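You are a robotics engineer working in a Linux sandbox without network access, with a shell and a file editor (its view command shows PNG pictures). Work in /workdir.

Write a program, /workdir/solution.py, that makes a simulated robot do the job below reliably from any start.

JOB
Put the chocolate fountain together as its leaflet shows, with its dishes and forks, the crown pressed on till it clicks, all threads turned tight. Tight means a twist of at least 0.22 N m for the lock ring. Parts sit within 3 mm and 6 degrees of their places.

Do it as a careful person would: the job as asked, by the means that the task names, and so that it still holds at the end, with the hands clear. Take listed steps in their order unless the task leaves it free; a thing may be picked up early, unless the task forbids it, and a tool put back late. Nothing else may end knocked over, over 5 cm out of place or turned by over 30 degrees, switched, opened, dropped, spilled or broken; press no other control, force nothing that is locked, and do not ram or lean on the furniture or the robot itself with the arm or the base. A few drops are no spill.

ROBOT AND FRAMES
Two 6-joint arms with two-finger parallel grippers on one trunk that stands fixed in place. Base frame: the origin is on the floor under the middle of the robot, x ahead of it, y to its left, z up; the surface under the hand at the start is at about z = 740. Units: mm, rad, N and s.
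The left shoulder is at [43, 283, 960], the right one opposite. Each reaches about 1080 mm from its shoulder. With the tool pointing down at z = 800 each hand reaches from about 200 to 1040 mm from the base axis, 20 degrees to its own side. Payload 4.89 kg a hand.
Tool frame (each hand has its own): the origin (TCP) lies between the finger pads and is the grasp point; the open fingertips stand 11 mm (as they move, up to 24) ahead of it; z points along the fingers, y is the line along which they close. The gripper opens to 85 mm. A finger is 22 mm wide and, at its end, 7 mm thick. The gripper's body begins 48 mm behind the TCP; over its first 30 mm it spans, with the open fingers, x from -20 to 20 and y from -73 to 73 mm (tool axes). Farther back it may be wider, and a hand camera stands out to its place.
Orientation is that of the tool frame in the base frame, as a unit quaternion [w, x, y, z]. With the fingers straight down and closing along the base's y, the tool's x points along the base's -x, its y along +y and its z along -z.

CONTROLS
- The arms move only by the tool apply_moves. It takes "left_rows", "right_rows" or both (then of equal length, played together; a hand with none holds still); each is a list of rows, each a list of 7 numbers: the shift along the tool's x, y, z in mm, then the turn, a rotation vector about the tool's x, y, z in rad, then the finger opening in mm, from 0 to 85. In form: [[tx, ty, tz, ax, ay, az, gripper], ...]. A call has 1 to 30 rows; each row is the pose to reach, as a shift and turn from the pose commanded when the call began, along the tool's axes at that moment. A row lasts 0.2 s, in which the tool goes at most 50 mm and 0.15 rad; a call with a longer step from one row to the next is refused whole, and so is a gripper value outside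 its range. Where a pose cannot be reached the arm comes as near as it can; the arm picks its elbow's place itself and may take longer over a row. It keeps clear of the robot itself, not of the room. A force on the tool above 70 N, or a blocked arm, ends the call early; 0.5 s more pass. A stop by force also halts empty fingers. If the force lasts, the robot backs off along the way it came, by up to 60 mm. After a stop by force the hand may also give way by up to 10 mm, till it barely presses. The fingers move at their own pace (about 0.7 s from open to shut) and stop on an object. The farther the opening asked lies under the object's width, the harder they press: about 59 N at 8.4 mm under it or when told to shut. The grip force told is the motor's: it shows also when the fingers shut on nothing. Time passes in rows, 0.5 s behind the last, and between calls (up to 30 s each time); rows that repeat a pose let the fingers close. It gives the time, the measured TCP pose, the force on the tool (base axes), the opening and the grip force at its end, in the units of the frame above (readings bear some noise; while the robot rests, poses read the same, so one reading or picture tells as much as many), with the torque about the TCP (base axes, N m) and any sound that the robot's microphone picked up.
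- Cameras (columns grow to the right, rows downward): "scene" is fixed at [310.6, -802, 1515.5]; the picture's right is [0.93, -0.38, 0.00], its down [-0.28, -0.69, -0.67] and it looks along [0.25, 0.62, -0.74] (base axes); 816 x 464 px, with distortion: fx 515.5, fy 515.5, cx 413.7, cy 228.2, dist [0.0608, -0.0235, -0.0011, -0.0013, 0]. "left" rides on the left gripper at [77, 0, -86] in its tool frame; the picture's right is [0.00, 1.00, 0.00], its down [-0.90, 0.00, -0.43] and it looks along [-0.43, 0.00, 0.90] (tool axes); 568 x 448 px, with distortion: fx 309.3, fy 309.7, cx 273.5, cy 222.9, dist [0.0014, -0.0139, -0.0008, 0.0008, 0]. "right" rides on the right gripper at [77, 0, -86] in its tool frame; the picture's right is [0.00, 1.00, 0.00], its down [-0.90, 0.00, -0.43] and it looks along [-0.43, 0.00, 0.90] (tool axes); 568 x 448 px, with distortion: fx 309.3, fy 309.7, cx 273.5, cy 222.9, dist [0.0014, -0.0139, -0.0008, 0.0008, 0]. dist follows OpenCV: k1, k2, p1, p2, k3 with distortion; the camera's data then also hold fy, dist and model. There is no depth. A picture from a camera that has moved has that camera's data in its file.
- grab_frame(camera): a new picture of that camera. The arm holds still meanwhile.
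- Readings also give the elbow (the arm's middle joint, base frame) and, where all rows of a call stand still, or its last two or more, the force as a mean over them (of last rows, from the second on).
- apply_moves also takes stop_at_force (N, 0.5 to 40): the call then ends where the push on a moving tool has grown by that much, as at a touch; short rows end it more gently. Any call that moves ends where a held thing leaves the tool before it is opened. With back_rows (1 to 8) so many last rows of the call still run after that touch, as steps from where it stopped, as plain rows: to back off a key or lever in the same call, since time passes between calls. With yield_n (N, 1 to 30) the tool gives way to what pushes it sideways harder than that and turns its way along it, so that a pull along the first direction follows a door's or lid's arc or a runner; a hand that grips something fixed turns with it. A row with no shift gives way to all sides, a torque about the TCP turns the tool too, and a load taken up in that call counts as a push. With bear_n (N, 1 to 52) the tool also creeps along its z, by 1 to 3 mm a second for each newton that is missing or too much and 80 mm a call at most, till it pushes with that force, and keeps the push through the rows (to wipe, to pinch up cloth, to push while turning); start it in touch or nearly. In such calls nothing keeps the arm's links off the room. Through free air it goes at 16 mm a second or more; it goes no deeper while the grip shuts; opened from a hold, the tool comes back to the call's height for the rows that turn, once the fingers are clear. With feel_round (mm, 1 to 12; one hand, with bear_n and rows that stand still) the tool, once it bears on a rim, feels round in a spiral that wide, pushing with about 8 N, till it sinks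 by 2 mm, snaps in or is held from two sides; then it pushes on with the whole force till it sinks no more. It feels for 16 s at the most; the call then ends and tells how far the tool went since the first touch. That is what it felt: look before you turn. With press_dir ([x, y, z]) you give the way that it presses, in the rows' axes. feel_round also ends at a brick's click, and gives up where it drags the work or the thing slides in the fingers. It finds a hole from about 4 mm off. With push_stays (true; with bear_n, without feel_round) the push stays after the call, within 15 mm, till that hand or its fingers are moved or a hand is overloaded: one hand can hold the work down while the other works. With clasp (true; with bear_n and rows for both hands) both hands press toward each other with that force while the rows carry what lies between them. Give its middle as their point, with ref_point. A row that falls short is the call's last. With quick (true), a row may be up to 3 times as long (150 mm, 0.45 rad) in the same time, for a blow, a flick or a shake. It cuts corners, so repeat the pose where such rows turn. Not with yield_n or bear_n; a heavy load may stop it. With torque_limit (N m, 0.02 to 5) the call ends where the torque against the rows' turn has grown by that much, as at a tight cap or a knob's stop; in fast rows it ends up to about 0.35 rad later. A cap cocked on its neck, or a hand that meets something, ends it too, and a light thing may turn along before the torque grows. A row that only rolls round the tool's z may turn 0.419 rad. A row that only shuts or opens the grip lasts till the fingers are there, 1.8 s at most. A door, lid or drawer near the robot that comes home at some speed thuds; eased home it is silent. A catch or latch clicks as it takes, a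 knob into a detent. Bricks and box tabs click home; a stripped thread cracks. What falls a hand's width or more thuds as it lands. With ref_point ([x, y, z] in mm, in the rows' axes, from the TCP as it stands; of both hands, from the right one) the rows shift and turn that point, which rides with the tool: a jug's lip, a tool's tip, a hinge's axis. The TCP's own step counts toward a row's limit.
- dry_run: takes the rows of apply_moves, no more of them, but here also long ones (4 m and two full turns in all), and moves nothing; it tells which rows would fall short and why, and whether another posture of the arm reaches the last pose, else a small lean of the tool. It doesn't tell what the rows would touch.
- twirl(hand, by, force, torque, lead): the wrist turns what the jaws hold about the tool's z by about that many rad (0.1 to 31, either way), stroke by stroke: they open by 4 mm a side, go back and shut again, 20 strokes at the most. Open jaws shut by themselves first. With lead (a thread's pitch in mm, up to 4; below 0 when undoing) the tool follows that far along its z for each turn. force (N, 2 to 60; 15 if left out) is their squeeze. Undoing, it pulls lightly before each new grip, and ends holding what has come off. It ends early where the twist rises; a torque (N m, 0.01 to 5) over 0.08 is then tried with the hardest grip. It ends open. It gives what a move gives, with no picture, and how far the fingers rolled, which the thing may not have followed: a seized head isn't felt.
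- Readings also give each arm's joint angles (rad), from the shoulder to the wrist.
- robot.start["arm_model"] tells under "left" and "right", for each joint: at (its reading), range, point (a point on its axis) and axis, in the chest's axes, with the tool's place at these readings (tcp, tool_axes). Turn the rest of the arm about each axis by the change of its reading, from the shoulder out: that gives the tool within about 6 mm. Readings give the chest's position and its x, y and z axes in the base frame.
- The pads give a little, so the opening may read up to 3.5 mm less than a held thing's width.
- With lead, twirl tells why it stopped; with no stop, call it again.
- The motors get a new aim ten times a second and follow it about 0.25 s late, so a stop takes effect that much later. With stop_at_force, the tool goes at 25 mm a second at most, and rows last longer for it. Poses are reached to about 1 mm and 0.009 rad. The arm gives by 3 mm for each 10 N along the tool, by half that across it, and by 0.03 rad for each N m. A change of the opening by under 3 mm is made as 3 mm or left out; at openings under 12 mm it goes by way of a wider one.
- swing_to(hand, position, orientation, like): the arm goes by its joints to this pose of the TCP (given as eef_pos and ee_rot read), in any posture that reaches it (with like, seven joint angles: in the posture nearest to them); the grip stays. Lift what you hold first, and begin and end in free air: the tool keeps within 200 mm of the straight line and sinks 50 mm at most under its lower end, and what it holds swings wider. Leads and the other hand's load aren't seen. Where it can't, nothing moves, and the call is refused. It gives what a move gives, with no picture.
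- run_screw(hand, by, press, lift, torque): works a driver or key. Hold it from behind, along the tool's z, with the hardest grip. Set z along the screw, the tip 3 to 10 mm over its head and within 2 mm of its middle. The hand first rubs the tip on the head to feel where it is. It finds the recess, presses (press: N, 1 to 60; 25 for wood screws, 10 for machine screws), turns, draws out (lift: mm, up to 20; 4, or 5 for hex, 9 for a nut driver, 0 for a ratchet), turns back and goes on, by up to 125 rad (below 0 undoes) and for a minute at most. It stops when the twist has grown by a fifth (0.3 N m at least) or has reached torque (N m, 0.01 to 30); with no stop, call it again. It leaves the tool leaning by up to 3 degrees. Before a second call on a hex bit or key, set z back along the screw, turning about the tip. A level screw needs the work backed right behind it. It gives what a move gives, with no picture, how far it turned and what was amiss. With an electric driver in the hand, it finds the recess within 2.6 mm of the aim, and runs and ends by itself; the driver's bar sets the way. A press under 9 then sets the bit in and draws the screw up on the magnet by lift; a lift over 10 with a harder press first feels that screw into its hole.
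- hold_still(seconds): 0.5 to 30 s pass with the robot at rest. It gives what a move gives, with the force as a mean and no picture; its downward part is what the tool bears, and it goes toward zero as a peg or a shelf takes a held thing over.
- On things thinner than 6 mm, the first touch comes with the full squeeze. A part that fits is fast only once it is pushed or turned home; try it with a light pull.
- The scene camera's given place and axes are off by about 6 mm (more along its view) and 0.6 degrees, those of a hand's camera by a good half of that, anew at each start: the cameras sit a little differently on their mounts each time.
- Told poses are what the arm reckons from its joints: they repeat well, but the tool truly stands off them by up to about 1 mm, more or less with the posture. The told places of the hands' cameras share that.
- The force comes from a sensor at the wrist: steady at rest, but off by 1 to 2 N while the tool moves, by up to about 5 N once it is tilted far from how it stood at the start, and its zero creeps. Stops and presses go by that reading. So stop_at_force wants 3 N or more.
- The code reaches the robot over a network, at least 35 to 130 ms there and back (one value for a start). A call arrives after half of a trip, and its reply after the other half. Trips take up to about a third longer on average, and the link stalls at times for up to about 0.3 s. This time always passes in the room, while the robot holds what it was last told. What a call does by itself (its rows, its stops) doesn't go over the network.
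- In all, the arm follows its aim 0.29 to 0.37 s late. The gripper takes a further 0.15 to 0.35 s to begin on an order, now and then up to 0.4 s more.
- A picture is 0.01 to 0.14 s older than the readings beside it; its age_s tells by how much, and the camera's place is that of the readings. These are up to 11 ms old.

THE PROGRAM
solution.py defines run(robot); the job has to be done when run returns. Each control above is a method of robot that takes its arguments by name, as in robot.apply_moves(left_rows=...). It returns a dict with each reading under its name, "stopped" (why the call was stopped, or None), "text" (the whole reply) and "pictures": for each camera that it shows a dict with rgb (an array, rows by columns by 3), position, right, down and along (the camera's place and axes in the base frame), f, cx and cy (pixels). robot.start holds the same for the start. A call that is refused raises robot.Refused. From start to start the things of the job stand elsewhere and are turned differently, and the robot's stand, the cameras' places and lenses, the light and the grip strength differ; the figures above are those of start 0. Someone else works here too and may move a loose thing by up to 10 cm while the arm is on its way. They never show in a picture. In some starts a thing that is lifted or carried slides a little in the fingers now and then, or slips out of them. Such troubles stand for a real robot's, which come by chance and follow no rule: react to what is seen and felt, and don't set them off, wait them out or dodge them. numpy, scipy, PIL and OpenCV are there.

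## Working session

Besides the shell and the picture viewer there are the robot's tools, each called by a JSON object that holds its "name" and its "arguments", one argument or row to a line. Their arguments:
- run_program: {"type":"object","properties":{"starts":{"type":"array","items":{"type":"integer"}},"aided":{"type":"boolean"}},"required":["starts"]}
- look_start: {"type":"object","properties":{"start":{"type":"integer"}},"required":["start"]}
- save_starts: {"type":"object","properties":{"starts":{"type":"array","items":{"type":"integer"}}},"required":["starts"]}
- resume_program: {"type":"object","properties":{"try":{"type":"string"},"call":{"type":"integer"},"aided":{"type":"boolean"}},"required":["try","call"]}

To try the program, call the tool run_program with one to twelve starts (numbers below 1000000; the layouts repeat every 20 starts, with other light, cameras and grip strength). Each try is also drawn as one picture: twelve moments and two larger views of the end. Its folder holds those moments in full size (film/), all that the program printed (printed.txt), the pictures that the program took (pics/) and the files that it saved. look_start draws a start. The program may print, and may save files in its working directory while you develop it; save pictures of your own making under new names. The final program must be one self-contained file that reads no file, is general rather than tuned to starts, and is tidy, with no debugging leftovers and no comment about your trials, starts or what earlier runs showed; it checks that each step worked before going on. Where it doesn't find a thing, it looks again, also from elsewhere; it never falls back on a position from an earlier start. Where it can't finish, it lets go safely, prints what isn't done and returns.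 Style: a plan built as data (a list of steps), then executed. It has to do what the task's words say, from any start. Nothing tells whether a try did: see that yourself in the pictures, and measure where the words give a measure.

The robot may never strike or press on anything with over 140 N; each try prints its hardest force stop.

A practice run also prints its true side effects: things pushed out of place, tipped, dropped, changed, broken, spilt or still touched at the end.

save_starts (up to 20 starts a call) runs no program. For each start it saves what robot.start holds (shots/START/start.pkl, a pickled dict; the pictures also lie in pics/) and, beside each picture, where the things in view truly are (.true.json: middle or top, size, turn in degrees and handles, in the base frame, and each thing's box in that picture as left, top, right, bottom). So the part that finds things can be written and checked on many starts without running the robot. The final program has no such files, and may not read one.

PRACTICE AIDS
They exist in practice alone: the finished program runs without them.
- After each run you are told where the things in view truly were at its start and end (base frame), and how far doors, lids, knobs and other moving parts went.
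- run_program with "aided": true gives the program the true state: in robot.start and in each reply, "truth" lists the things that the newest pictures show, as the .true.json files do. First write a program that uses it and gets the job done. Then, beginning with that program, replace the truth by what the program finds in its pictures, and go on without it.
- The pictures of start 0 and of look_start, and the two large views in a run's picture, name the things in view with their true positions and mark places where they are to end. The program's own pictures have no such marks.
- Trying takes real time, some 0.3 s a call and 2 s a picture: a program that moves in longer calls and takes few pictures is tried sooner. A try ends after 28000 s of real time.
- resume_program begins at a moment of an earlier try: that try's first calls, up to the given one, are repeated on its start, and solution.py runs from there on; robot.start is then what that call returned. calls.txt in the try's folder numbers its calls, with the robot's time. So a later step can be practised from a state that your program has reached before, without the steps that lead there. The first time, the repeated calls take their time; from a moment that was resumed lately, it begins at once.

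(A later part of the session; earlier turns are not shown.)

{"name": "run_program", "arguments": {
  "starts": [201,202,203,204],
  "aided": true
}}

```text
start 201: the program ran to its end; ended at 755 s after 312 calls; force stops 0; side effects: none; picture: runs/014_start201/film.png
truly, at the start (base frame, mm): fountain base middle [614.0, -16.0, 794.0], turned 170.0 degrees; dip dish middle [525.0, -447.0, 757.0], turned 37.0 degrees; dip dish middle [707.0, -503.0, 757.0], turned -37.0 degrees; steel basin middle [734.0, 208.0, 756.0], turned -84.0 degrees; plastic auger middle [902.0, 19.0, 797.0], turned -97.0 degrees; steel tower middle [809.0, -2.0, 806.0], turned 76.0 degrees; large tier middle [929.0, 214.0, 757.0], turned 120.0 degrees; medium tier middle [850.0, -212.0, 756.0], turned -99.0 degrees; small tier middle [1007.0, -446.0, 755.0], turned -85.0 degrees; dipping fork middle [588.0, -242.0, 746.0], turned 151.0 degrees; dipping fork middle [687.0, -262.0, 746.0], turned -174.0 degrees; dipping fork middle [725.0, -234.0, 746.0], turned -174.0 degrees; dipping fork middle [764.0, -259.0, 746.0], turned -173.0 degrees; lock ring middle [798.0, -469.0, 747.0], turned -113.0 degrees; fountain crown middle [683.0, -379.0, 752.0], turned 76.0 degrees; short red candle middle [696.0, 366.0, 771.0], turned -90.0 degrees
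truly, at the end (base frame, mm): fountain base middle [614.0, -16.0, 794.0], turned 170.0 degrees; dip dish middle [543.0, 65.0, 773.0], turned 7.0 degrees; dip dish middle [707.0, 38.0, 773.0], turned 24.0 degrees; steel basin middle [613.0, -15.0, 818.0], turned -76.0 degrees; plastic auger middle [614.0, -16.0, 891.0], turned -97.0 degrees; steel tower middle [613.0, -16.0, 885.0], turned 75.0 degrees; large tier middle [612.0, -16.0, 858.0], turned 105.0 degrees; medium tier middle [613.0, -16.0, 889.0], turned -54.0 degrees; small tier middle [613.0, -17.0, 918.0], turned -69.0 degrees; dipping fork middle [692.0, -111.0, 834.0], turned -65.0 degrees; dipping fork middle [687.0, -262.0, 746.0], turned -174.0 degrees; dipping fork middle [725.0, -234.0, 746.0], turned -174.0 degrees; dipping fork middle [696.0, -27.0, 783.0], turned 151.0 degrees; fountain crown middle [613.0, -16.0, 953.0], turned 76.0 degrees; candle cup middle [628.0, 525.0, 753.0], turned 0.0 degrees; candle cup middle [628.0, 461.0, 753.0], turned 0.0 degrees
, 0.45, 0.43, 0.43] moved [ 0.2 -0.1 -0.2] [ 0.1  0.  -0. ] | err [-0.9  0.1  0.3] tilt 16 0.2 #67
    fountain 0.57 0.27 [0.6 1.  0. ] 0.0
    down [-0.3  0.2 -3.1]
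    check fork -0.06 0.54 [-0.6  0.7 -3.1] 0.2 | err [-114.8  -50.4   84.9] tilt 90 0.2 #68
  the fork is not on its seat
    TOOLDIFF [-0.4  1.1  0.3]
    TOOLDIFF [-0.8  0.9 -0.4]
    TOOLDIFF [-0.6  1.   0.3]
    found fork 0.26 [805.7 -59.4 746.3] 1.57 | err [-0.3 -0.4  0.3] tilt 90 90.0
    choice 0.4 right [805.7 -59.4 746.3] [-1.6 -0.8  0. ]
    sight fork [(0.31, array([ 0.4, -0.1, -0. ]))] #77
    sight fork [(0.33, array([-0.1,  0.4, -0. ]))] #78
    grip 12.5 [-0.5 -0.4 -0.4]
    load [0.53, 0.34, 0.44, 0.46, 0.44] moved [-0.7  0.9  1.3] [-0.1 -1.   0.1] | err [-0.1  0.4 -0.5] tilt 0 1.1 #79
    fountain 0.61 0.18 [-0.1 -0.5  0. ] -0.1
    said t=614 [ 674.5 -119.5  881.9] w 12.5 F [1.2, 1.5, -0.5] ['stopped in row 18 (right hand): the force on the tool changed by as much as was asked; ']
    down [ 0.5  0.4 -0.5]
    check fork 0.66 0.61 [ 2.   0.5 -1.3] 1.4 | err [ 0.2  0.3 -1.3] tilt 0 1.4 #80
done: fork 1 into its holder
    choice 2.88 right [ 763.  -258.7  746.3] [-1.5 -0.9  0. ]
    sight fork [(0.4, array([ 0.7,  0. , -0. ])), (0.31, array([0.1, 5.9, 0. ]))] #81
    sight fork [(0.36, array([ 0.1,  0.5, -0. ])), (0.24, array([-0.5,  7.3,  0. ]))] #82
    grip 12.5 [ 0.2 -0.4  0.3]
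    load [0.47, 0.46, 0.48, 0.48, 0.43] moved [-12.9  -0.2   4.7] [  0.3 -14.7  -0.2] | err [1.7 2.9 1.3] tilt 0 14.6 #83
    fountain 0.55 0.25 [0.7 0.5 0. ] 0.0
    load [0.52, 0.5, 0.5, 0.48, 0.44] moved [-0.2 -0.   0.3] [ 0.  -0.1 -0. ] | err [1.5 2.7 2.1] tilt 15 0.3 #84
    fountain 0.52 0.28 [-0.5 -0.5  0. ] 0.1
    said t=644 [699.  -67.1 941.2] w 12.5 F [0.7, -1.6, 0.7] ['stopped in row 5 (right hand): the force on the tool changed by as much as was asked; ']
    down [-1.1  0.2 56.4]
    said t=661 [702.8 -65.1 898.1] w 12.5 F [0.5, -0.9, 0.5] ['the right tool went since the first touch: [3.7, 2.2, -43.3]', 'stopped in row 3 (right hand): it sank and bears again, or is held from two sides; the commanded pose is now the measured one']
    felt [ 5.   2.3 -2.1]
    check fork 0.1 0.58 [ 7.5  1.9 -2.5] 0.9 | err [13.8 43.9 -2.5] tilt 0 0.9 #85
  the fork is not on its seat
    TOOLDIFF [-0.4  1.2 -1.1]
    inspect fork [680.4 486.  746.3]
    TOOLDIFF [ 0.2  2.  -0.5]
Stopped, as the fork is nowhere to be seen. Not done: fork 2 into its holder; fork 3 into its holder; fork 4 into its holder

start 202: the program ran to its end; ended at 725 s after 321 calls; force stops 0; side effects: none; picture: runs/014_start202/film.png
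truly, at the start (base frame, mm): fountain base middle [662.0, -92.0, 794.0], turned -179.0 degrees; dip dish middle [418.0, -312.0, 757.0], turned 161.0 degrees; dip dish middle [617.0, -576.0, 757.0], turned 40.0 degrees; steel basin middle [654.0, 155.0, 756.0], turned -81.0 degrees; plastic auger middle [809.0, 143.0, 797.0], turned -118.0 degrees; steel tower middle [784.0, 64.0, 806.0], turned -78.0 degrees; large tier middle [954.0, 102.0, 757.0], turned -87.0 degrees; medium tier middle [802.0, -291.0, 756.0], turned -78.0 degrees; small tier middle [886.0, -513.0, 755.0], turned 174.0 degrees; dipping fork middle [494.0, -280.0, 746.0], turned 170.0 degrees; dipping fork middle [571.0, -343.0, 746.0], turned -178.0 degrees; dipping fork middle [629.0, -284.0, 746.0], turned -171.0 degrees; dipping fork middle [683.0, -306.0, 746.0], turned 179.0 degrees; lock ring middle [710.0, -444.0, 747.0], turned 117.0 degrees; fountain crown middle [736.0, -570.0, 752.0], turned 22.0 degrees; candle cup middle [578.0, 283.0, 753.0], turned 0.0 degrees
truly, at the end (base frame, mm): fountain base middle [662.0, -92.0, 794.0], turned -179.0 degrees; dip dish middle [744.0, -22.0, 773.0], turned -168.0 degrees; dip dish middle [577.0, -25.0, 773.0], turned 40.0 degrees; steel basin middle [662.0, -91.0, 818.0], turned -53.0 degrees; steel tower middle [662.0, -91.0, 885.0], turned -78.0 degrees; large tier middle [661.0, -91.0, 858.0], turned -87.0 degrees; medium tier middle [662.0, -91.0, 889.0], turned -48.0 degrees; small tier middle [662.0, -91.0, 918.0], turned -156.0 degrees; dipping fork middle [661.0, -202.0, 770.0], turned -44.0 degrees; dipping fork middle [831.0, -92.0, 746.0], turned -21.0 degrees; dipping fork middle [599.0, -313.0, 746.0], turned -119.0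 degrees; dipping fork middle [683.0, -306.0, 746.0], turned 179.0 degrees; lock ring middle [662.0, -92.0, 812.0], turned 75.0 degrees; fountain crown middle [662.0, -91.0, 953.0], turned 30.0 degrees; candle cup middle [578.0, 475.0, 753.0], turned 0.0 degrees; candle cup middle [578.0, 411.0, 753.0], turned 0.0 degrees
 -0.3] [-0.1  0.1  0.1] | err [-0.1  0.4 -0.6] tilt 12 0.2 #70
    fountain 0.56 0.26 [-0.4 -0.   0. ] -0.0
    said t=520 [ 748.5 -175.4  941.4] w 12.4 F [-0.7, -0.4, 0.1] ['stopped in row 6 (right hand): the force on the tool changed by as much as was asked; ']
    down [ 0.5  0.3 54.1]
    said t=527 [ 749.8 -174.2  883. ] w 12.4 F [-1.1, -0.1, 1.3] ['the right tool went since the first touch: [1.3, 1.3, -17.2]', 'stopped in row 3 (right hand): it sank and bears again, or is held from two sides; the commanded pose is now the measured one']
    felt [ 3.   1.9 -4.2]
    check fork -0.03 0.52 [ 2.5  2.7 -4.5] 0.9 | err [-72.4 -76.5  83.5] tilt 90 0.9 #71
  the fork is not on its seat
    TOOLDIFF [-0.7  0.8 -0.6]
    found fork 0.23 [831.1 -91.6 746.3] 1.57 | err [0.1 0.4 0.3] tilt 90 90.0
    choice 0.37 right [ 493.6 -280.3  746.3] [-1.8 -0.8 -0. ]
    sight fork [(0.35, array([ 0.2, -0.1, -0. ]))] #80
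    sight fork [(0.32, array([-0.3, -0.6,  0. ])), (0.12, array([4. , 4.8, 0. ]))] #81
    grip 12.4 [ 1.1  0.3 -1.1]
    load [0.46, 0.49, 0.43, 0.47, 0.46] moved [-20.3  -0.7  14.4] [  0.4 -20.1  -0.3] | err [0.9 0.7 0.7] tilt 1 20.1 #82
    fountain 0.6 0.17 [-0.1 -0.1  0. ] -0.1
    load [0.47, 0.44, 0.45, 0.41, 0.49] moved [ 2.8 -0.2  0.1] [ 0.2  0.6 -0.1] | err [-0.1 -0.5 -1. ] tilt 20 0.8 #83
    fountain 0.53 0.27 [ 0.3 -0.1  0. ] 0.1
    said t=594 [ 756.  -171.1  897.5] w 12.4 F [-0.5, -1.0, -0.2] ['stopped in row 17 (right hand): the force on the tool changed by as much as was asked; ']
    down [ 1.   1.5 11.2]
    said t=603 [ 747.6 -173.2  861.1] w 12.4 F [-1.5, -1.7, 0.7] ['the right tool went since the first touch: [-7.9, -1.5, -20.8]', 'stopped in row 3 (right hand): it sank and bears again, or is held from two sides; the commanded pose is now the measured one']
    felt [-15.7  -6.3  -3.7]
    TRUTH elsewhere dipping fork [599.0, -313.0, 746.0] 90 believed [ 629.4 -284.1  746.3] pic 84 tool [ 747.7 -173.7  963.6]
    check fork 0.03 1.0 [-14.5  -5.9  -3.4] 4.1 | err [85.3 28.6 60.4] tilt 90 4.1 #84
  the fork is not on its seat
    inspect fork [789.5 408.8 746.3]
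    TOOLDIFF [ 1.6 -0.3 -0.3]
    inspect fork [631.9 362.4 746.3]
    TOOLDIFF [ 1.4 -0.2 -0.2]
    inspect fork [777.7 412.5 746.3]
    TOOLDIFF [ 1.4 -0.4 -0.3]
    inspect fork [631.8 411.2 746.3]
    TOOLDIFF [ 2.  -0.2 -0.2]
Stopped, as the fork is nowhere to be seen. Not done: fork 1 into its holder; fork 2 into its holder; fork 3 into its holder; fork 4 into its holder

start 203: the program ran to its end; ended at 807 s after 319 calls; force stops 0; side effects: none; picture: runs/014_start203/film.png
truly, at the start (base frame, mm): fountain base middle [662.0, -27.0, 794.0], turned 2.0 degrees; dip dish middle [583.0, -481.0, 757.0], turned 47.0 degrees; dip dish middle [758.0, -403.0, 757.0], turned -176.0 degrees; steel basin middle [586.0, 196.0, 756.0], turned -66.0 degrees; plastic auger middle [891.0, 101.0, 797.0], turned -85.0 degrees; steel tower middle [857.0, -36.0, 806.0], turned -149.0 degrees; large tier middle [884.0, 229.0, 757.0], turned 171.0 degrees; medium tier middle [869.0, -181.0, 756.0], turned -90.0 degrees; small tier middle [855.0, -342.0, 755.0], turned -173.0 degrees; dipping fork middle [619.0, -285.0, 746.0], turned -180.0 degrees; dipping fork middle [684.0, -278.0, 746.0], turned -173.0 degrees; dipping fork middle [728.0, -252.0, 746.0], turned -178.0 degrees; dipping fork middle [777.0, -251.0, 746.0], turned 173.0 degrees; lock ring middle [501.0, -232.0, 747.0], turned 170.0 degrees; fountain crown middle [896.0, -452.0, 752.0], turned -154.0 degrees; short red candle middle [696.0, 366.0, 771.0], turned -90.0 degrees
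truly, at the end (base frame, mm): fountain base middle [662.0, -27.0, 794.0], turned 2.0 degrees; dip dish middle [747.0, -92.0, 773.0], turned 2.0 degrees; dip dish middle [581.0, -98.0, 773.0], turned -131.0 degrees; steel basin middle [662.0, -26.0, 818.0], turned -60.0 degrees; plastic auger middle [662.0, -26.0, 891.0], turned -85.0 degrees; steel tower middle [662.0, -26.0, 885.0], turned -149.0 degrees; large tier middle [661.0, -26.0, 858.0], turned 171.0 degrees; medium tier middle [661.0, -26.0, 889.0], turned -90.0 degrees; small tier middle [662.0, -26.0, 918.0], turned -173.0 degrees; dipping fork middle [544.0, 88.0, 746.0], turned 93.0 degrees; dipping fork middle [666.0, 58.0, 770.0], turned 100.0 degrees; dipping fork middle [728.0, -252.0, 746.0], turned -178.0 degrees; dipping fork middle [777.0, -251.0, 746.0], turned 173.0 degrees; fountain crown middle [662.0, -26.0, 953.0], turned -154.0 degrees; candle cup middle [628.0, 525.0, 753.0], turned 0.0 degrees; candle cup middle [628.0, 461.0, 753.0], turned 0.0 degrees
 83.1] tilt 90 0.4 #69
  the fork is not on its seat
    found fork 0.26 [544.7  87.5 746.3] 1.57 | err [ 0.7 -0.5  0.3] tilt 90 90.0
    choice 0.67 right [ 683.8 -278.4  746.3] [-1.5 -0.8 -0. ]
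    sight fork [(0.33, array([ 0.2,  0.3, -0. ]))] #78
    sight fork [(0.31, array([ 0.3, -0.1, -0. ]))] #79
    grip 12.2 [-0.2 -0.3  0.1]
    load [0.46, 0.46, 0.42, 0.42, 0.44] moved [-6.8 -0.   5.7] [ 0.2 -7.1 -0.2] | err [ 0.1  0.6 -0.2] tilt 1 7.1 #80
    fountain 0.5 0.39 [0.3 0.1 0. ] 0.0
    load [0.51, 0.48, 0.47, 0.46, 0.47] moved [ 0.5 -0.  -0.4] [ 0.   0.5 -0. ] | err [-0.1  0.2  0.2] tilt 7 0.7 #81
    fountain 0.47 0.41 [-0.3  0.   0. ] -0.1
    said t=652 [551.8  49.5 939.1] w 12.2 F [-1.7, -1.2, 1.9] ['stopped in row 6 (right hand): the force on the tool changed by as much as was asked; ']
    down [ 1.6  0.7 55.7]
    said t=669 [554.7  44.7 935.8] w 12.9 F [0.4, 0.0, 8.9] ['the right tool went since the first touch: [2.5, -4.5, -3.2]']
    said t=671 [554.8  44.7 935.7] w 12.9 F [-1.7, -1.6, 1.0] ['stopped in row 3 (right hand): the force on the tool changed by as much as was asked; ']
    felt [ 4.6 -3.8 52.3]
    load [0.2, 0.25, 0.24, 0.22, 0.2] moved [-13.9   0.6   2.7] [  0.2 -12.   -0.1] | err [ 0.7  0.3 -0.5] tilt 10 11.8 #82
    fountain 0.43 0.42 [ 0.2 -0.   0. ] -0.1
    load [0.31, 0.28, 0.24, 0.24, 0.26] moved [ 0.4  0.3 -0.2] [-0.2  0.3  0.1] | err [-0.1  0.4 -0.3] tilt 22 0.6 #83
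    fountain 0.5 0.46 [-0.2  0.   0. ] 0.1
    said t=682 [562.1  49.1 891.5] w 12.2 F [-1.2, -1.6, 0.8] ['stopped in row 17 (right hand): the force on the tool changed by as much as was asked; ']
    down [ 0.7 -0.2 11.1]
    said t=688 [568.3  49.7 868.6] w 12.2 F [-2.0, -1.8, 2.7] ['the right tool went since the first touch: [6.6, 0.7, -7.5]', 'stopped in row 3 (right hand): it sank and bears again, or is held from two sides; the commanded pose is now the measured one']
    felt [ 9.3  1.3 -3.3]
    said t=691 [568.3  50.1 877. ] w 26.9 F [-1.3, -1.0, -0.1] ['heard: thud']
    check fork 0.22 0.55 [ 9.1  1.7 -3.4] 1.4 | err [ 29.3 -35.1  84.6] tilt 90 1.4 #84
  the fork is not on its seat
    TOOLDIFF [0.7 1.  0.7]
    inspect fork [828.8 452.8 746.3]
    TOOLDIFF [ 1.4  0.1 -0.1]
    TOOLDIFF [-0.9 -0.7  0.4]
    TOOLDIFF [-0.4 -1.3  0.5]
    inspect fork [681.2 410.8 746.3]
    TOOLDIFF [ 0.  -1.8  0.2]
Stopped, as the fork is nowhere to be seen. Not done: fork 1 into its holder; fork 2 into its holder; fork 3 into its holder; fork 4 into its holder

start 204: the program ran to its end; ended at 635 s after 263 calls; force stops 0; side effects: none; picture: runs/014_start204/film.png
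truly, at the start (base frame, mm): fountain base middle [594.0, 63.0, 794.0], turned -177.0 degrees; dip dish middle [473.0, -414.0, 757.0], turned 176.0 degrees; dip dish middle [759.0, -300.0, 757.0], turned -96.0 degrees; steel basin middle [534.0, 308.0, 756.0], turned -5.0 degrees; plastic auger middle [802.0, 170.0, 797.0], turned -85.0 degrees; steel tower middle [880.0, 262.0, 806.0], turned -176.0 degrees; large tier middle [767.0, 319.0, 757.0], turned -107.0 degrees; medium tier middle [759.0, -188.0, 756.0], turned -76.0 degrees; small tier middle [608.0, -320.0, 755.0], turned -165.0 degrees; dipping fork middle [523.0, -127.0, 746.0], turned 173.0 degrees; dipping fork middle [574.0, -177.0, 746.0], turned 172.0 degrees; dipping fork middle [629.0, -177.0, 746.0], turned 175.0 degrees; dipping fork middle [673.0, -184.0, 746.0], turned -178.0 degrees; lock ring middle [805.0, -376.0, 747.0], turned -1.0 degrees; fountain crown middle [951.0, -291.0, 752.0], turned -168.0 degrees; short red candle middle [596.0, 466.0, 771.0], turned -90.0 degrees
truly, at the end (base frame, mm): fountain base middle [593.0, 63.0, 794.0], turned -177.0 degrees; dip dish middle [507.0, 127.0, 773.0], turned 161.0 degrees; steel basin middle [593.0, 62.0, 818.0], turned 6.0 degrees; large tier middle [593.0, 63.0, 858.0], turned -121.0 degrees; dipping fork middle [523.0, -127.0, 746.0], turned 173.0 degrees; dipping fork middle [614.0, -13.0, 770.0], turned -105.0 degrees; dipping fork middle [629.0, -177.0, 746.0], turned 175.0 degrees; dipping fork middle [673.0, -184.0, 746.0], turned -178.0 degrees; candle cup middle [528.0, 497.0, 753.0], turned 0.0 degrees; candle cup middle [528.0, 561.0, 753.0], turned 0.0 degrees; short red candle middle [596.0, 512.0, 771.0],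 turned -90.0 degrees; short red candle middle [596.0, 558.0, 771.0], turned -90.0 degrees; candle cup middle [528.0, 433.0, 753.0], turned 0.0 degrees; short red candle middle [596.0, 466.0, 771.0], turned -90.0 degrees; candle cup middle [528.0, 625.0, 753.0], turned 0.0 degrees; short red candle middle [596.0, 604.0, 771.0], turned -90.0 degrees
1.  -291.6  752.5] [1.  0.5 0. ]
    sight crown [(0.31, array([-1.6, -1.1,  0. ]))] #58
    sight crown [(0.18, array([-0.7, -0.7, -0. ]))] #59
    grip 46.7 [0.5 0.9 0.4]
    load [0.47, 0.46, 0.33, 0.45, 0.28] moved [-1.5  0.2  1. ] [ 0.1 -0.2 -0.1] | err [-1.2 -0.7 -0.4] tilt 0 0.3 #60
    fountain 0.46 0.2 [-0.4 -0.7 -0. ] -0.1
    said t=484 [588.3  55.5 978.5] w 46.7 F [-0.5, -1.1, -0.4] ['stopped in row 7 (right hand): the force on the tool changed by as much as was asked; ']
    down [ 0.2 -0.2  1.5]
    check crown 0.57 0.95 [ 0.1 -0.5  1.7] 0.7 | err [-1.4 -1.1 -0.3] tilt 0 0.7 #61
done: crown onto the tower
    fountain 0.51 0.54 [0.4 0.6 0. ] 0.0
    said t=495 [591.9  63.6 989.6] w 33.9 F [0.5, -0.1, 1.3] ['stopped in row 5 (right hand): the force on the tool changed by as much as was asked; ']
    said t=498 [591.9  63.7 988.2] w 33.9 F [-4.6, -3.2, 38.4] ['heard: snap']
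    said t=500 [ 592.    63.3 1001.6] w 34.5 F [0.2, -0.1, -1.0] ['stopped in row 5 (right hand): the held thing left the tool; the commanded pose is now the measured one']
done: crown pressed till it clicks
    choice 0.47 right [ 573.7 -176.9  746.3] [-1.7 -0.8  0. ]
    sight fork [(0.37, array([ 0.3, -0.7, -0. ])), (0.21, array([-1. , -8.8,  0. ]))] #63
    sight fork [(0.36, array([ 0.2,  0.2, -0. ])), (0.2, array([-1.3, -8.9,  0. ]))] #64
    grip 12.5 [-0.5 -0.4  0.2]
    load [0.46, 0.45, 0.46, 0.46, 0.45] moved [-15.2  -0.6   8.3] [  0.5 -17.8  -0.4] | err [-4.4 -1.9  0.7] tilt 0 17.7 #65
    fountain 0.57 0.18 [-0.8 -0.7 -0. ] 0.2
    load [0.41, 0.39, 0.37, 0.4, 0.37] moved [-0.4 -0.2  0.4] [ 0.2 -0.4 -0.1] | err [-3.6 -1.7  1.4] tilt 18 0.3 #66
    fountain 0.52 0.26 [0.4 0.3 0. ] -0.1
    said t=532 [689.9 -13.1 896.2] w 12.5 F [-0.9, -1.3, -0.3] ['stopped in row 17 (right hand): the force on the tool changed by as much as was asked; ']
    down [ 0.4  1.  13. ]
    said t=542 [687.4 -11.6 863.3] w 12.5 F [-2.0, -1.5, 0.9] ['the right tool went since the first touch: [-2.1, 1.9, -17.0]', 'stopped in row 3 (right hand): it sank and bears again, or is held from two sides; the commanded pose is now the measured one']
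    felt [-6.9 -2.  -3.3]
    check fork 0.01 0.54 [-7.  -1.9 -3.3] 3.6 | err [72.2  1.4 60.6] tilt 90 3.6 #67
  the fork is not on its seat
    inspect fork [580.3 567.4 746.3]
    TOOLDIFF [1.4 0.2 0. ]
Stopped, as the fork is nowhere to be seen. Not done: fork 1 into its holder; fork 2 into its holder; fork 3 into its holder; fork 4 into its holder
```

```bash
cd /workdir; for s in 201 202 203 204; do echo == $s; sed -n '/done: find the base/,/done: crown pressed/p' runs/014_start$s/printed.txt | grep -v "choice\|TOOLDIFF\|force on the tool changed\|^done" | cut -c1-170 | awk '/sight/{split($0,a,"[(,]"); if (a[2]+0>0.24) next} /fountain/{if ($2>0.4) next} /grip/{next} {print}'; done
```

```text
== 201
    load [0.6, 0.57, 0.49, 0.57, 0.56] moved [-0.1  0.7 -0.3] [-0.1 -0.5 -0. ] | err [-1.   0.5  0.1] tilt 0 0.4 #21
    down [-0.3  0.3  0.2]
    check dish 0.68 1.0 [-0.1  0.7 -0.1] 0.5 | err [-0.9  0.5  0.4] tilt 0 0.5 #22
    load [0.63, 0.6, 0.6, 0.59, 0.48] moved [-0.4  0.5  0.1] [ 0.2 -0.4 -0. ] | err [-0.1  1.  -0.1] tilt 0 0.5 #25
    down [0.8 0.4 0. ]
    check dish 0.73 1.0 [ 0.3 -0.1 -0.2] 0.6 | err [-0.   0.5  0.3] tilt 0 0.6 #26
    sight basin [(0.22, array([-0.3,  0.2,  0. ]))] #28
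    load [0.13, 0.37, 0.39, 0.41, 0.35] moved [-8.2 -0.1  1.6] [-0.8  0.7  0.9] | err [ 0.4 -1.7 -0.7] tilt 1 0.7 #29
    load [0.41, 0.38, 0.35, 0.39, 0.38] moved [ 0.   0.1 -0.1] [-0.1  0.1  0.3] | err [-0.  -1.1  0.2] tilt 0 0.3 #30
    down [-0.1 -1.8 -0.3]
    check basin 0.42 0.78 [-0.2 -0.5  0.2] 0.2 | err [ 0.4 -1.2 -0. ] tilt 0 0.2 #31
    load [0.46, 0.42, 0.47, 0.43, 0.44] moved [-1.   0.4 -0.1] [ 0.1 -2.9  0. ] | err [-0.5  0.8 -0. ] tilt 0 2.7 #34
    load [0.52, 0.49, 0.49, 0.47, 0.46] moved [ 0.2 -0.  -0.4] [-0.1 -0.2 -0. ] | err [-0.6  1.1  0.3] tilt 3 0.5 #35
    down [ 0.3 -0.6  6.5]
    check lock ring 0.47 0.74 [-0.3 -1.   6. ] 0.3 | err [-1.5  0.2 -0. ] tilt 0 0.3 #36
    said t=295 [613.5 -15.5 830.1] w 74.1 F [0.7, -0.1, 0.6] ['fingers rolled: 18.5', 'strokes: 7']
    said t=318 [613.9 -15.5 830.5] w 74.1 F [0.1, 0.0, 0.1] ['fingers rolled: 0.332', 'strokes: 2', 'stopped: the twist at the wrist rose to the torque asked for']
    check lock ring 0.5 0.76 [-0.1 -0.2 -0.1] 0.4 | err [-1.2  0.6 -0.1] tilt 0 0.4 #38
    sight auger [(0.23, array([ 0.1,  0.4, -0. ])), (0.22, array([1.9, 2.1, 0. ]))] #40
    load [0.43, 0.35, 0.37, 0.4, 0.36] moved [-0.8  0.4  0.6] [ 0.1 -1.1 -0.1] | err [-1.  -0.3 -0.6] tilt 0 0.9 #41
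    fountain 0.38 0.27 [0.2 0.1 0. ] 0.3
    down [ 0.1 -0.3 -0. ]
    check auger 0.39 1.0 [ 0.1 -0.2 -1. ] 0.1 | err [-1.   0.7 -1. ] tilt 0 0.1 #42
    load [0.47, 0.44, 0.41, 0.37, 0.42] moved [ 0.3  0.  -0.1] [ 0.2  0.2 -0. ] | err [-0.5  0.2 -0.1] tilt 0 0.3 #45
    down [ 1.1  0.9 -0. ]
    check tower 0.45 0.98 [ 0.5  0.1 -0.1] 0.2 | err [-0.5 -0.4 -0.3] tilt 0 0.2 #46
    load [0.57, 0.54, 0.2, 0.54, 0.54] moved [-1.4  0.1  0.2] [ 0.1 -0.2 -0.1] | err [-0.7 -0.6 -0.4] tilt 0 0.1 #49
    down [-0.2  0.4  0.6]
    check large tier 0.6 0.45 [-1.   0.7 -0.3] 0.4 | err [-0.3 -0.1 -0.3] tilt 0 0.4 #50
    load [0.51, 0.48, 0.48, 0.43, 0.48] moved [-0.6  0.6  0.7] [ 0.   0.1 -0. ] | err [-1.1  0.2 -0.2] tilt 0 0.2 #53
    down [ 0.   0.  -0.3]
    check medium tier 0.41 0.6 [-0.2 -0.2  0.1] 1.2 | err [-1.  -0.5  0.1] tilt 0 1.2 #54
    load [0.48, 0.45, 0.46, 0.44, 0.44] moved [-0.1  0.6  0.3] [ 0.1  0.2 -0. ] | err [-0.4  0.1 -0.2] tilt 0 0.1 #57
    down [ 0.2  0.1 -0.3]
    check small tier 0.38 0.79 [ 0.6  0.1 -0.9] 1.5 | err [-1.   0.6 -0.9] tilt 0 1.5 #58
    load [0.48, 0.44, 0.45, 0.37, 0.45] moved [ 0.2  0.6 -0.9] [ 0.1 -1.2 -0. ] | err [0.  0.8 0.6] tilt 0 1.1 #61
    down [0.1 0.2 2.8]
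    check crown 0.53 0.94 [-0.2  0.3  3.8] 0.9 | err [-0.4  1.   1.8] tilt 0 0.9 #62
    said t=513 [612.1 -15.6 989. ] w 34.7 F [-3.9, -2.9, 38.2] ['heard: snap']
== 202
    load [0.62, 0.59, 0.57, 0.54, 0.48] moved [-0.6  0.4  0.3] [ 0.1 -0.5  0. ] | err [ 0.3  0.2 -0.1] tilt 0 0.5 #19
    down [-0.1  0.5 -0.4]
    check dish 0.68 1.0 [-0.1  0.6 -0.6] 0.6 | err [-0.3  0.2 -0.1] tilt 0 0.6 #20
    load [0.67, 0.64, 0.62, 0.63, 0.53] moved [-0.7  0.4  0.5] [-0.  -0.3  0. ] | err [ 0.4  0.5 -0.5] tilt 0 0.3 #23
    down [ 0.5 -0.1 -0.7]
    check dish 0.72 1.0 [ 0.3 -0.4 -0.6] 0.4 | err [-0.1 -0.3 -0.1] tilt 0 0.4 #24
    load [0.32, 0.39, 0.34, 0.28, 0.34] moved [1.5 0.4 1.7] [-0.3 -0.   0.1] | err [ 1.   0.1 -1.3] tilt 1 0.2 #27
    load [0.42, 0.39, 0.35, 0.39, 0.32] moved [-0.   0.1 -0. ] [-0.1  0.   0.2] | err [ 1.1 -0.4 -0.8] tilt 1 0.3 #28
    down [ 0.1 -0.9 -0.7]
    check basin 0.49 0.83 [-0.2  1.2 -0. ] 0.5 | err [ 0.6  1.9 -0.3] tilt 0 0.5 #29
    load [0.43, 0.43, 0.4, 0.44, 0.43] moved [-1.   0.2 -0. ] [ 0.  -3.3  0. ] | err [0.3 0.1 0.3] tilt 0 3.3 #32
    load [0.45, 0.42, 0.42, 0.43, 0.41] moved [ 0.2  0.  -0.1] [0.2 0.2 0. ] | err [-0.4  0.2  0.2] tilt 3 0.2 #33
    down [0.2 0.1 6.4]
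    check lock ring 0.48 0.78 [-0.3  0.5  6. ] 0.4 | err [-0.2  0.7  0. ] tilt 0 0.4 #34
    said t=270 [661.9 -92.  831.4] w 64.3 F [-0.3, -0.8, 0.7] ['fingers rolled: 18.675', 'strokes: 7']
    said t=292 [661.9 -92.  832.1] w 64.3 F [-0.1, -0.3, 0.0] ['fingers rolled: 0.157', 'strokes: 2', 'stopped: the twist at the wrist rose to the torque asked for']
    check lock ring 0.52 0.76 [-0.3  0.2 -0.3] 0.2 | err [-0.4  0.  -0.3] tilt 0 0.2 #36
    load [0.37, 0.34, 0.37, 0.27, 0.34] moved [-1.  -0.2  3.8] [ 0.3  0.6 -0. ] | err [ 2.3  0.9 -4.2] tilt 0 0.6 #39
    down [ 0.7  1.2 -3.4]
    check auger 0.32 0.91 [ 0.6  1.2 -3.2] 0.3 | err [ 1.4  1.4 -3.2] tilt 0 0.3 #40
    load [0.49, 0.46, 0.47, 0.46, 0.46] moved [-0.7 -0.8  0. ] [ 0.5  0.  -0.1] | err [ 0.1  0.3 -0.5] tilt 0 0.4 #43
    down [ 1.2 -0.3 -0.1]
    check tower 0.43 0.97 [ 0.1  0.4 -0.2] 0.0 | err [ 0.5  0.7 -0.4] tilt 0 0.0 #44
    sight large tier [(0.24, array([-1.5,  1.3, -0. ]))] #45
    load [0.42, 0.51, 0.51, 0.39, 0.51] moved [-1.4  0.2  0.9] [-0.1 -0.1  0.1] | err [ 0.5  0.7 -0.3] tilt 0 0.3 #47
    down [-0.1 -0.2  0.4]
    check large tier 0.62 0.34 [-0.3 -0.  -0.8] 0.7 | err [ 0.8 -0.2 -0.8] tilt 0 0.7 #48
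    load [0.57, 0.54, 0.53, 0.54, 0.53] moved [-0.4  0.4  0.8] [-0.1  0.1  0.1] | err [-0.3 -0.2 -0.7] tilt 0 0.3 #51
    down [ 0.3  0.3 -0.4]
    check medium tier 0.48 0.59 [ 0.2  0.1 -0.3] 1.9 | err [-0.5  0.1 -0.3] tilt 1 1.9 #52
    load [0.47, 0.44, 0.44, 0.42, 0.25] moved [-0.4  0.3  0.5] [ 0.3 -0.9  0. ] | err [ 0.1 -0.2 -0.6] tilt 0 0.9 #55
    down [ 0.5  0.3 -0.4]
    check small tier 0.4 0.74 [ 0.8  0.3 -1.5] 1.3 | err [ 0.2  0.1 -1.5] tilt 0 1.3 #56
    said t=452 [ 718.2 -450.2  878.3] w 38.9 F [-0.1, -0.8, 1.1] ['stopped in row 5 (right hand): the held thing left the tool; the commanded pose is now the measured one
  the crown slipped out of the fingers
    found crown 0.44 [ 759.1 -472.6  752.5] 0.0 | err [ 0.1 -0.6  0.5] tilt 0 0.0
    load [0.45, 0.41, 0.39, 0.41, 0.38] moved [-0.3  0.3 -0.6] [ 0.1 -1.1  0. ] | err [-0.6  0.4  0.4] tilt 0 1.0 #63
    down [0.5 0.2 2.6]
    check crown 0.49 0.94 [0.5 0.2 1.5] 1.4 | err [ 0.3 -0.1 -0.5] tilt 0 1.4 #64
    said t=491 [662.2 -91.4 989. ] w 34.8 F [-1.9, -1.7, 21.8] ['heard: snap']
== 203
    load [0.65, 0.62, 0.63, 0.62, 0.61] moved [-0.9  0.6  0.4] [-0.  -0.3 -0. ] | err [-0.   0.7 -0.2] tilt 0 0.3 #21
    down [ 0.5 -0.4 -0.2]
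    check dish 0.71 1.0 [ 0.4 -0.6 -0.4] 0.6 | err [0.1 0.9 0.1] tilt 0 0.6 #22
    load [0.55, 0.52, 0.43, 0.51, 0.41] moved [-0.5  0.4 -0. ] [ 0.5 -0.5 -0. ] | err [ 0.5 -0.2 -0.2] tilt 0 0.7 #25
    down [ 0.7  0.1 -0.4]
    check dish 0.67 1.0 [-0.1  0.1 -0.6] 0.5 | err [ 0.3  0.4 -0.1] tilt 0 0.5 #26
    sight basin [(0.23, array([ 0.2, -0.1,  0. ]))] #28
    load [0.2, 0.36, 0.33, 0.28, 0.26] moved [-6.3  0.8  0.7] [-0.7  0.1 -0.4] | err [ 2.3 -2.1 -0.5] tilt 1 0.8 #29
    load [0.38, 0.35, 0.22, 0.26, 0.34] moved [ 0.   0.1 -0.1] [-0.  -0.  -0.2] | err [ 1.3 -1.4 -0.3] tilt 0 0.2 #30
    down [ 1.3 -0.1  1.1]
    check basin 0.43 0.83 [0.3 0.6 0.1] 0.0 | err [ 1.  -0.5 -0.2] tilt 0 0.0 #31
    load [0.39, 0.4, 0.37, 0.41, 0.36] moved [-1.7  0.7  1.5] [ 0.1 -1.1 -0. ] | err [ 1.  -0.1 -1.5] tilt 0 1.2 #34
    down [0.5 0.  4.3]
    check lock ring 0.48 0.76 [-0.1 -0.1  5.3] 0.7 | err [ 0.   0.6 -0.7] tilt 0 0.7 #35
    said t=297 [661.9 -26.6 829.8] w 74.5 F [-0.1, -0.1, -0.6] ['fingers rolled: 18.5', 'strokes: 7']
    said t=319 [662.  -26.7 829.8] w 74.5 F [0.3, 0.1, -0.5] ['fingers rolled: 0.332', 'strokes: 2', 'stopped: the twist at the wrist rose to the torque asked for']
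    check lock ring 0.52 0.77 [-0.  -0.2 -0.3] 0.3 | err [-0.1  0.6 -0.3] tilt 0 0.3 #37
    sight auger [(0.24, array([-0.1, -0.1, -0. ])), (0.17, array([ 3.9, -1. ,  0. ]))] #39
    load [0.41, 0.33, 0.29, 0.26, 0.2] moved [-0.6 -0.4 -0.3] [-0.3 -0.3  0.1] | err [ 0.  -1.3  0.8] tilt 0 0.4 #40
    down [ 0.7 -0.3  0.5]
    check auger 0.36 1.0 [0.2 0.  0.4] 0.1 | err [ 0.3 -1.1  0.4] tilt 0 0.1 #41
    load [0.42, 0.36, 0.35, 0.39, 0.39] moved [-0.2 -0.9 -0.2] [ 0.1 -0.  -0. ] | err [ 1.1 -1.3  0.1] tilt 0 0.1 #44
    down [ 0.7 -0.7  0.2]
    check tower 0.45 0.97 [0.4 0.1 0.2] 0.2 | err [ 0.3 -1.   0.1] tilt 0 0.2 #45
    load [0.58, 0.54, 0.55, 0.55, 0.55] moved [-1.  -0.8  0.2] [-0.  -0.1  0. ] | err [-0.2 -1.   0.5] tilt 0 0.1 #48
    down [0.5 0.1 0.4]
    check large tier 0.59 0.41 [-0.5  0.2 -0.3] 0.7 | err [ 0.5 -1.  -0.3] tilt 0 0.7 #49
    load [0.5, 0.47, 0.47, 0.35, 0.48] moved [-0.7  0.7  0.5] [-0.   0.2  0. ] | err [-0.5 -0.  -0.4] tilt 0 0.1 #52
    down [-0.2  0.   0.1]
    check medium tier 0.45 0.59 [-0.6 -0.1 -0. ] 2.0 | err [-0.4 -0.1 -0. ] tilt 1 2.0 #53
    load [0.47, 0.29, 0.44, 0.44, 0.32] moved [-0.8  0.6  0.2] [-0. -1. -0.] | err [ 0.  -0.5 -0.5] tilt 0 1.0 #56
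    down [ 0.4  0.4 -0.4]
    check small tier 0.36 0.74 [ 0.7  0.4 -0.6] 1.1 | err [ 0.3 -0.1 -0.6] tilt 0 1.1 #57
    sight crown [(0.23, array([ 0.3, -0.2, -0. ]))] #58
    sight crown [(0.22, array([-0.5, -0.2, -0. ]))] #59
    load [0.46, 0.43, 0.41, 0.43, 0.36] moved [ 0.2  0.5 -0.6] [ 0.1 -1.2 -0. ] | err [-0.4  0.5  0.7] tilt 0 1.2 #60
    down [0.2 0.5 2.2]
    check crown 0.5 0.94 [-0.4  0.9  3.8] 0.5 | err [-0.7  0.7  1.8] tilt 0 0.5 #61
    said t=507 [661.1 -25.2 987.9] w 36.8 F [-4.2, 0.5, 20.0] ['heard: snap']
    said t=509 [ 662.1  -27.2 1009.1] w 33.9 F [0.0, -0.4, -0.7] ['stopped in row 4 (right hand): the held thing left the tool; the commanded pose is now the measured one
== 204
    load [0.57, 0.54, 0.53, 0.42, 0.42] moved [-0.6  0.5  0.2] [-0.2 -0.4  0. ] | err [-1.   0.1 -0.3] tilt 0 0.6 #19
    down [ 0.4 -0.3 -0.4]
    check dish 0.67 1.0 [ 0.4 -0.1 -1.1] 0.4 | err [-0.3  0.6 -0.6] tilt 0 0.4 #20
    load [0.64, 0.61, 0.58, 0.47, 0.61] moved [-0.5  0.2  0.4] [ 0.2 -0.5 -0. ] | err [-0.7  0.4 -1. ] tilt 0 0.7 #23
    down [ 0.6 -0.  -0.8]
    check dish 0.68 1.0 [ 0.3 -0.5 -0.7] 0.7 | err [-0.7 -0.1 -0.2] tilt 0 0.7 #24
    load [0.21, 0.35, 0.34, 0.33, 0.3] moved [-4.7 -1.1  1.9] [0.4 0.1 0. ] | err [ 1.5  1.1 -1.4] tilt 1 0.4 #27
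    load [0.39, 0.36, 0.34, 0.32, 0.33] moved [ 0.  -0.9 -1.2] [ 0.3  0.1 -0. ] | err [ 1.1  0.2 -0.9] tilt 1 0.5 #28
    down [ 1.4  0.4 -0.5]
    check basin 0.48 0.79 [ 0.7 -1.1  0.1] 0.1 | err [ 1.  -1.  -0.1] tilt 0 0.1 #29
    load [0.43, 0.42, 0.44, 0.43, 0.4] moved [-1.8  0.1  1.7] [-0. -1.  0.] | err [-0.5 -0.  -1.3] tilt 0 1.0 #32
    load [0.48, 0.45, 0.42, 0.45, 0.4] moved [ 0.2 -0.  -0.2] [-0.1  0.1 -0. ] | err [-0.3 -0.3 -1.7] tilt 1 0.1 #33
    down [ 0.7 -0.4  4.8]
    check lock ring 0.57 0.76 [ 0.2 -0.2  5.5] 0.4 | err [-0.6  0.2 -0.5] tilt 0 0.4 #34
    said t=281 [592.8  62.9 831.9] w 64.4 F [0.0, 0.7, -0.4] ['fingers rolled: 18.326', 'strokes: 7']
    said t=305 [592.9  62.8 832.2] w 64.7 F [-0.1, -0.5, 0.3] ['fingers rolled: 0.489', 'strokes: 2', 'stopped: the twist at the wrist rose to the torque asked for']
    check lock ring 0.53 0.72 [ 0.5 -0.1 -0.2] 0.6 | err [-0.5 -0.4 -0.2] tilt 0 0.6 #36
    sight auger [(0.22, array([ 0.8,  0.4, -0. ]))] #37
    sight auger [(0.24, array([-0.1, -0.3,  0. ]))] #38
    load [0.4, 0.23, 0.33, 0.2, 0.26] moved [-0.3 -1.  -0.3] [ 0.2 -0.1 -0. ] | err [-0.4 -0.5  0.3] tilt 0 0.3 #39
    down [ 0.   0.1 -0. ]
    check auger 0.31 1.0 [ 0.4 -0.3  0.5] 0.2 | err [-0.3 -0.4  0.5] tilt 0 0.2 #40
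    load [0.42, 0.33, 0.39, 0.4, 0.31] moved [-0.   0.3 -0.6] [-0.6 -0.2 -0. ] | err [-0.3 -0.5  0.5] tilt 1 0.7 #43
    down [0.4 0.1 0.3]
    check tower 0.44 0.98 [ 0.7 -0.1  0.1] 0.1 | err [-0.1 -0.6 -0. ] tilt 0 0.1 #44
    load [0.56, 0.53, 0.53, 0.44, 0.51] moved [-1.4 -0.8  1. ] [-0.  -0.2  0. ] | err [-1.1 -1.  -0.1] tilt 0 0.4 #47
    fountain 0.35 0.07 [-0.6  0.1 -0. ] -0.0
    down [ 0.2 -0.1  0.3]
    check large tier 0.62 0.45 [-0.3  0.   0. ] 0.7 | err [-0.9 -0.4  0. ] tilt 0 0.7 #48
    sight medium tier [(0.21, array([ 0.2, -0.2, -0. ]))] #50
    load [0.52, 0.5, 0.5, 0.49, 0.38] moved [-0.9  0.3  1.7] [ 0.1  0.2 -0.1] | err [-2.  -0.2 -1.3] tilt 0 0.2 #51
    load [0.53, 0.5, 0.51, 0.53, 0.52] moved [-0.  -0.   0.1] [ 0. -0. -0.] | err [-1.5 -0.2 -0.6] tilt 0 0.2 #52
    down [ 0.4  0.4 -0.6]
    check medium tier 0.45 0.62 [ 0.3  0.3 -0.7] 1.2 | err [-1.4 -0.1 -0.7] tilt 0 1.2 #53
    load [0.5, 0.47, 0.47, 0.37, 0.46] moved [-0.6  0.3 -0.1] [ 0.1 -0.9 -0. ] | err [-1.1  0.6 -0.5] tilt 0 1.0 #56
    down [ 0.  -0.1 -0.2]
    check small tier 0.42 0.74 [ 0.6 -0.  -1. ] 1.0 | err [-0.6  0.2 -1. ] tilt 0 1.0 #57
    sight crown [(0.18, array([-0.7, -0.7, -0. ]))] #59
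    load [0.47, 0.46, 0.33, 0.45, 0.28] moved [-1.5  0.2  1. ] [ 0.1 -0.2 -0.1] | err [-1.2 -0.7 -0.4] tilt 0 0.3 #60
    down [ 0.2 -0.2  1.5]
    check crown 0.57 0.95 [ 0.1 -0.5  1.7] 0.7 | err [-1.4 -1.1 -0.3] tilt 0 0.7 #61
    said t=498 [591.9  63.7 988.2] w 33.9 F [-4.6, -3.2, 38.4] ['heard: snap']
    said t=500 [ 592.    63.3 1001.6] w 34.5 F [0.2, -0.1, -1.0] ['stopped in row 5 (right hand): the held thing left the tool; the commanded pose is now the measured one
```

```bash
cd /workdir; for s in 201 202 203; do echo == $s; sed -n '/done: crown pressed/,/not on its seat/p' runs/014_start$s/printed.txt | cut -c1-220; done; ls runs/014_start201/*.jpg | tail -12; cat mont.py
```

```text
== 201
done: crown pressed till it clicks
    choice 0.43 right [ 585.3 -245.9  746.3] [-2.1 -0.8  0. ]
    sight fork [(0.35, array([ 2.6,  3.1, -0. ]))] #64
    sight fork [(0.32, array([ 0.3,  0.3, -0. ]))] #65
    grip 12.5 [ 0.2 -0.6  0.4]
    load [0.5, 0.45, 0.45, 0.53, 0.48] moved [-14.3  -0.4  11.3] [  0.4 -16.4  -0.3] | err [-1.1  0.3 -0.4] tilt 1 16.5 #66
    fountain 0.57 0.2 [-0.3 -0.7 -0. ] -0.2
    load [0.47, 0.44, 0.45, 0.43, 0.43] moved [ 0.2 -0.1 -0.2] [ 0.1  0.  -0. ] | err [-0.9  0.1  0.3] tilt 16 0.2 #67
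    fountain 0.57 0.27 [0.6 1.  0. ] 0.0
    down [-0.3  0.2 -3.1]
    check fork -0.06 0.54 [-0.6  0.7 -3.1] 0.2 | err [-114.8  -50.4   84.9] tilt 90 0.2 #68
  the fork is not on its seat
== 202
done: crown pressed till it clicks
    choice 0.33 right [ 571.3 -342.9  746.3] [-1.6 -0.8  0. ]
    sight fork [(0.36, array([-0.1, -1.2, -0. ]))] #66
    sight fork [(0.34, array([ 0.2, -0.2,  0. ]))] #67
    grip 12.4 [ 0.6  0.4 -0.1]
    load [0.48, 0.51, 0.48, 0.48, 0.5] moved [-20.2   0.1  23.4] [  0.1 -20.   -0.1] | err [ 4.8  2.5 -4.2] tilt 2 20.0 #68
    fountain 0.64 0.17 [0.  0.3 0. ] -0.3
    load [0.38, 0.42, 0.35, 0.3, 0.35] moved [  8.4  -0.4 -10.4] [ 0.3  6.8 -0.1] | err [ 0.7 -0.1 -0.9] tilt 19 6.9 #69
    fountain 0.55 0.27 [ 0.2 -0.2  0. ] 0.1
    load [0.45, 0.42, 0.42, 0.4, 0.38] moved [ 0.3  0.3 -0.3] [-0.1  0.1  0.1] | err [-0.1  0.4 -0.6] tilt 12 0.2 #70
    fountain 0.56 0.26 [-0.4 -0.   0. ] -0.0
    said t=520 [ 748.5 -175.4  941.4] w 12.4 F [-0.7, -0.4, 0.1] ['stopped in row 6 (right hand): the force on the tool changed by as much as was asked; ']
    down [ 0.5  0.3 54.1]
    said t=527 [ 749.8 -174.2  883. ] w 12.4 F [-1.1, -0.1, 1.3] ['the right tool went since the first touch: [1.3, 1.3, -17.2]', 'stopped in row 3 (right hand): it sank and bears again, or is held from two sides; the co
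    felt [ 3.   1.9 -4.2]
    check fork -0.03 0.52 [ 2.5  2.7 -4.5] 0.9 | err [-72.4 -76.5  83.5] tilt 90 0.9 #71
  the fork is not on its seat
== 203
done: crown pressed till it clicks
    choice 0.33 right [ 619.7 -285.5  746.3] [-1.6 -0.8  0. ]
    sight fork [(0.33, array([-0. , -0.1, -0. ]))] #63
    sight fork [(0.29, array([ 0.5, -1. ,  0. ]))] #64
    grip 12.2 [-0.2  0.5  0.6]
    load [0.46, 0.47, 0.46, 0.45, 0.44] moved [-7.2  0.3  7.6] [-0. -9.  0.] | err [-0.3  0.1  0.2] tilt 1 9.1 #65
    fountain 0.53 0.4 [ 0.1 -0.1  0. ] -0.2
    load [0.5, 0.46, 0.48, 0.46, 0.47] moved [ 0.5 -0.2 -0.4] [ 0.2  0.6 -0.1] | err [-0.4  0.9  0.2] tilt 9 0.7 #66
    fountain 0.54 0.46 [-0.1  0.1  0. ] 0.0
    said t=536 [552.3  51.3 940. ] w 12.2 F [-1.6, -1.5, 1.1] ['stopped in row 6 (right hand): the force on the tool changed by as much as was asked; ']
    down [-0.5  0.4 55.6]
    said t=553 [550.4  46.2 936.4] w 12.9 F [0.1, -0.7, 9.4] ['the right tool went since the first touch: [-2.1, -4.9, -3.5]']
    said t=554 [550.2  45.7 935. ] w 12.9 F [-1.7, -1.8, 1.0] ['stopped in row 3 (right hand): the force on the tool changed by as much as was asked; ']
    felt [-1.4 -5.2 50.8]
    load [0.23, 0.29, 0.15, 0.23, 0.25] moved [-5.8  0.9 -5.8] [ 0.  -2.2 -0. ] | err [-1.7  0.2  0.9] tilt 10 2.2 #67
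    fountain 0.53 0.46 [ 0.1 -0.1  0. ] -0.0
    load [0.37, 0.27, 0.3, 0.31, 0.32] moved [-0.1  1.9 -0.4] [-1.2  0.2  0.9] | err [-1.3  0.3  1.5] tilt 12 1.7 #68
    fountain 0.54 0.47 [-0.2 -0.   0. ] 0.0
    said t=564 [555.4  50.7 932.2] w 12.9 F [-0.7, -1.9, 0.8] ['stopped in row 6 (right hand): the force on the tool changed by as much as was asked; ']
    down [ 1.1  0.3 55.9]
    said t=584 [561.2  47.3 867. ] w 12.2 F [-1.4, -1.6, 2.8] ['the right tool went since the first touch: [6.1, -3.7, -65.2]', 'stopped in row 3 (right hand): it sank and bears again, or is held from two sides; the comm
    felt [ 5.5 -4.6 -4.4]
    check fork 0.13 0.52 [ 5.4 -4.2 -4.9] 0.4 | err [ 27.3 -40.7  83.1] tilt 90 0.4 #69
  the fork is not on its seat
runs/014_start201/ov066_load.jpg
runs/014_start201/ov067_load.jpg
runs/014_start201/ov068_check.jpg
runs/014_start201/ov077_sight.jpg
runs/014_start201/ov078_sight.jpg
runs/014_start201/ov079_load.jpg
runs/014_start201/ov080_check.jpg
runs/014_start201/ov081_sight.jpg
runs/014_start201/ov082_sight.jpg
runs/014_start201/ov083_load.jpg
runs/014_start201/ov084_load.jpg
runs/014_start201/ov085_check.jpg
import sys
from PIL import Image, ImageDraw
def mont(files,out,cols=3,scale=1.0,rot=False,crop=None):
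    ims=[Image.open(f).convert('RGB') for f in files]
    if crop: ims=[i.crop(crop) for i in ims]
    if rot: ims=[i.rotate(180) for i in ims]
    ims=[i.resize((int(i.width*scale),int(i.height*scale)),Image.LANCZOS) for i in ims]
    w=max(i.width for i in ims);h=max(i.height for i in ims)
    W=Image.new('RGB',(w*cols,h*((len(ims)+cols-1)//cols)))
    for k,i in enumerate(ims):
        ImageDraw.Draw(i).text((3,3),files[k].split('/')[-1],fill=(255,255,0))
        W.paste(i,((k%cols)*w,(k//cols)*h))
    W.save(out)
if __name__=='__main__':
    mont(sys.argv[5:],sys.argv[1],int(sys.argv[2]),float(sys.argv[3]),sys.argv[4]=='r')
```

```bash
cd /workdir; R=runs/014_start201; ls $R/pics | grep png | tail -32 | tr '\n' ' '; python3 mont.py tmp/m.png 3 1.0 n $R/ov064_sight.jpg $R/ov065_sight.jpg $R/ov066_load.jpg $R/ov079_load.jpg $R/ov080_check.jpg $R/ov083_load.jpg runs/014_start202/ov068_load.jpg runs/014_start203/ov065_load.jpg runs/014_start204/ov065_load.jpg
```

```text
265_left.png 268_right.png 270_right.png 272_right.png 274_right.png 277_right.png 280_right.png 285_right.png 290_right.png 293_right.png 296_right.png 300_right.png 302_right.png 310_right.png 313_left.png 315_left.png 317_left.png 319_left.png 322_right.png 324_right.png 326_right.png 329_right.png 332_left.png 334_left.png 336_left.png 338_left.png 340_left.png 342_left.png 345_right.png 348_right.png 350_right.png 352_right.png 
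```

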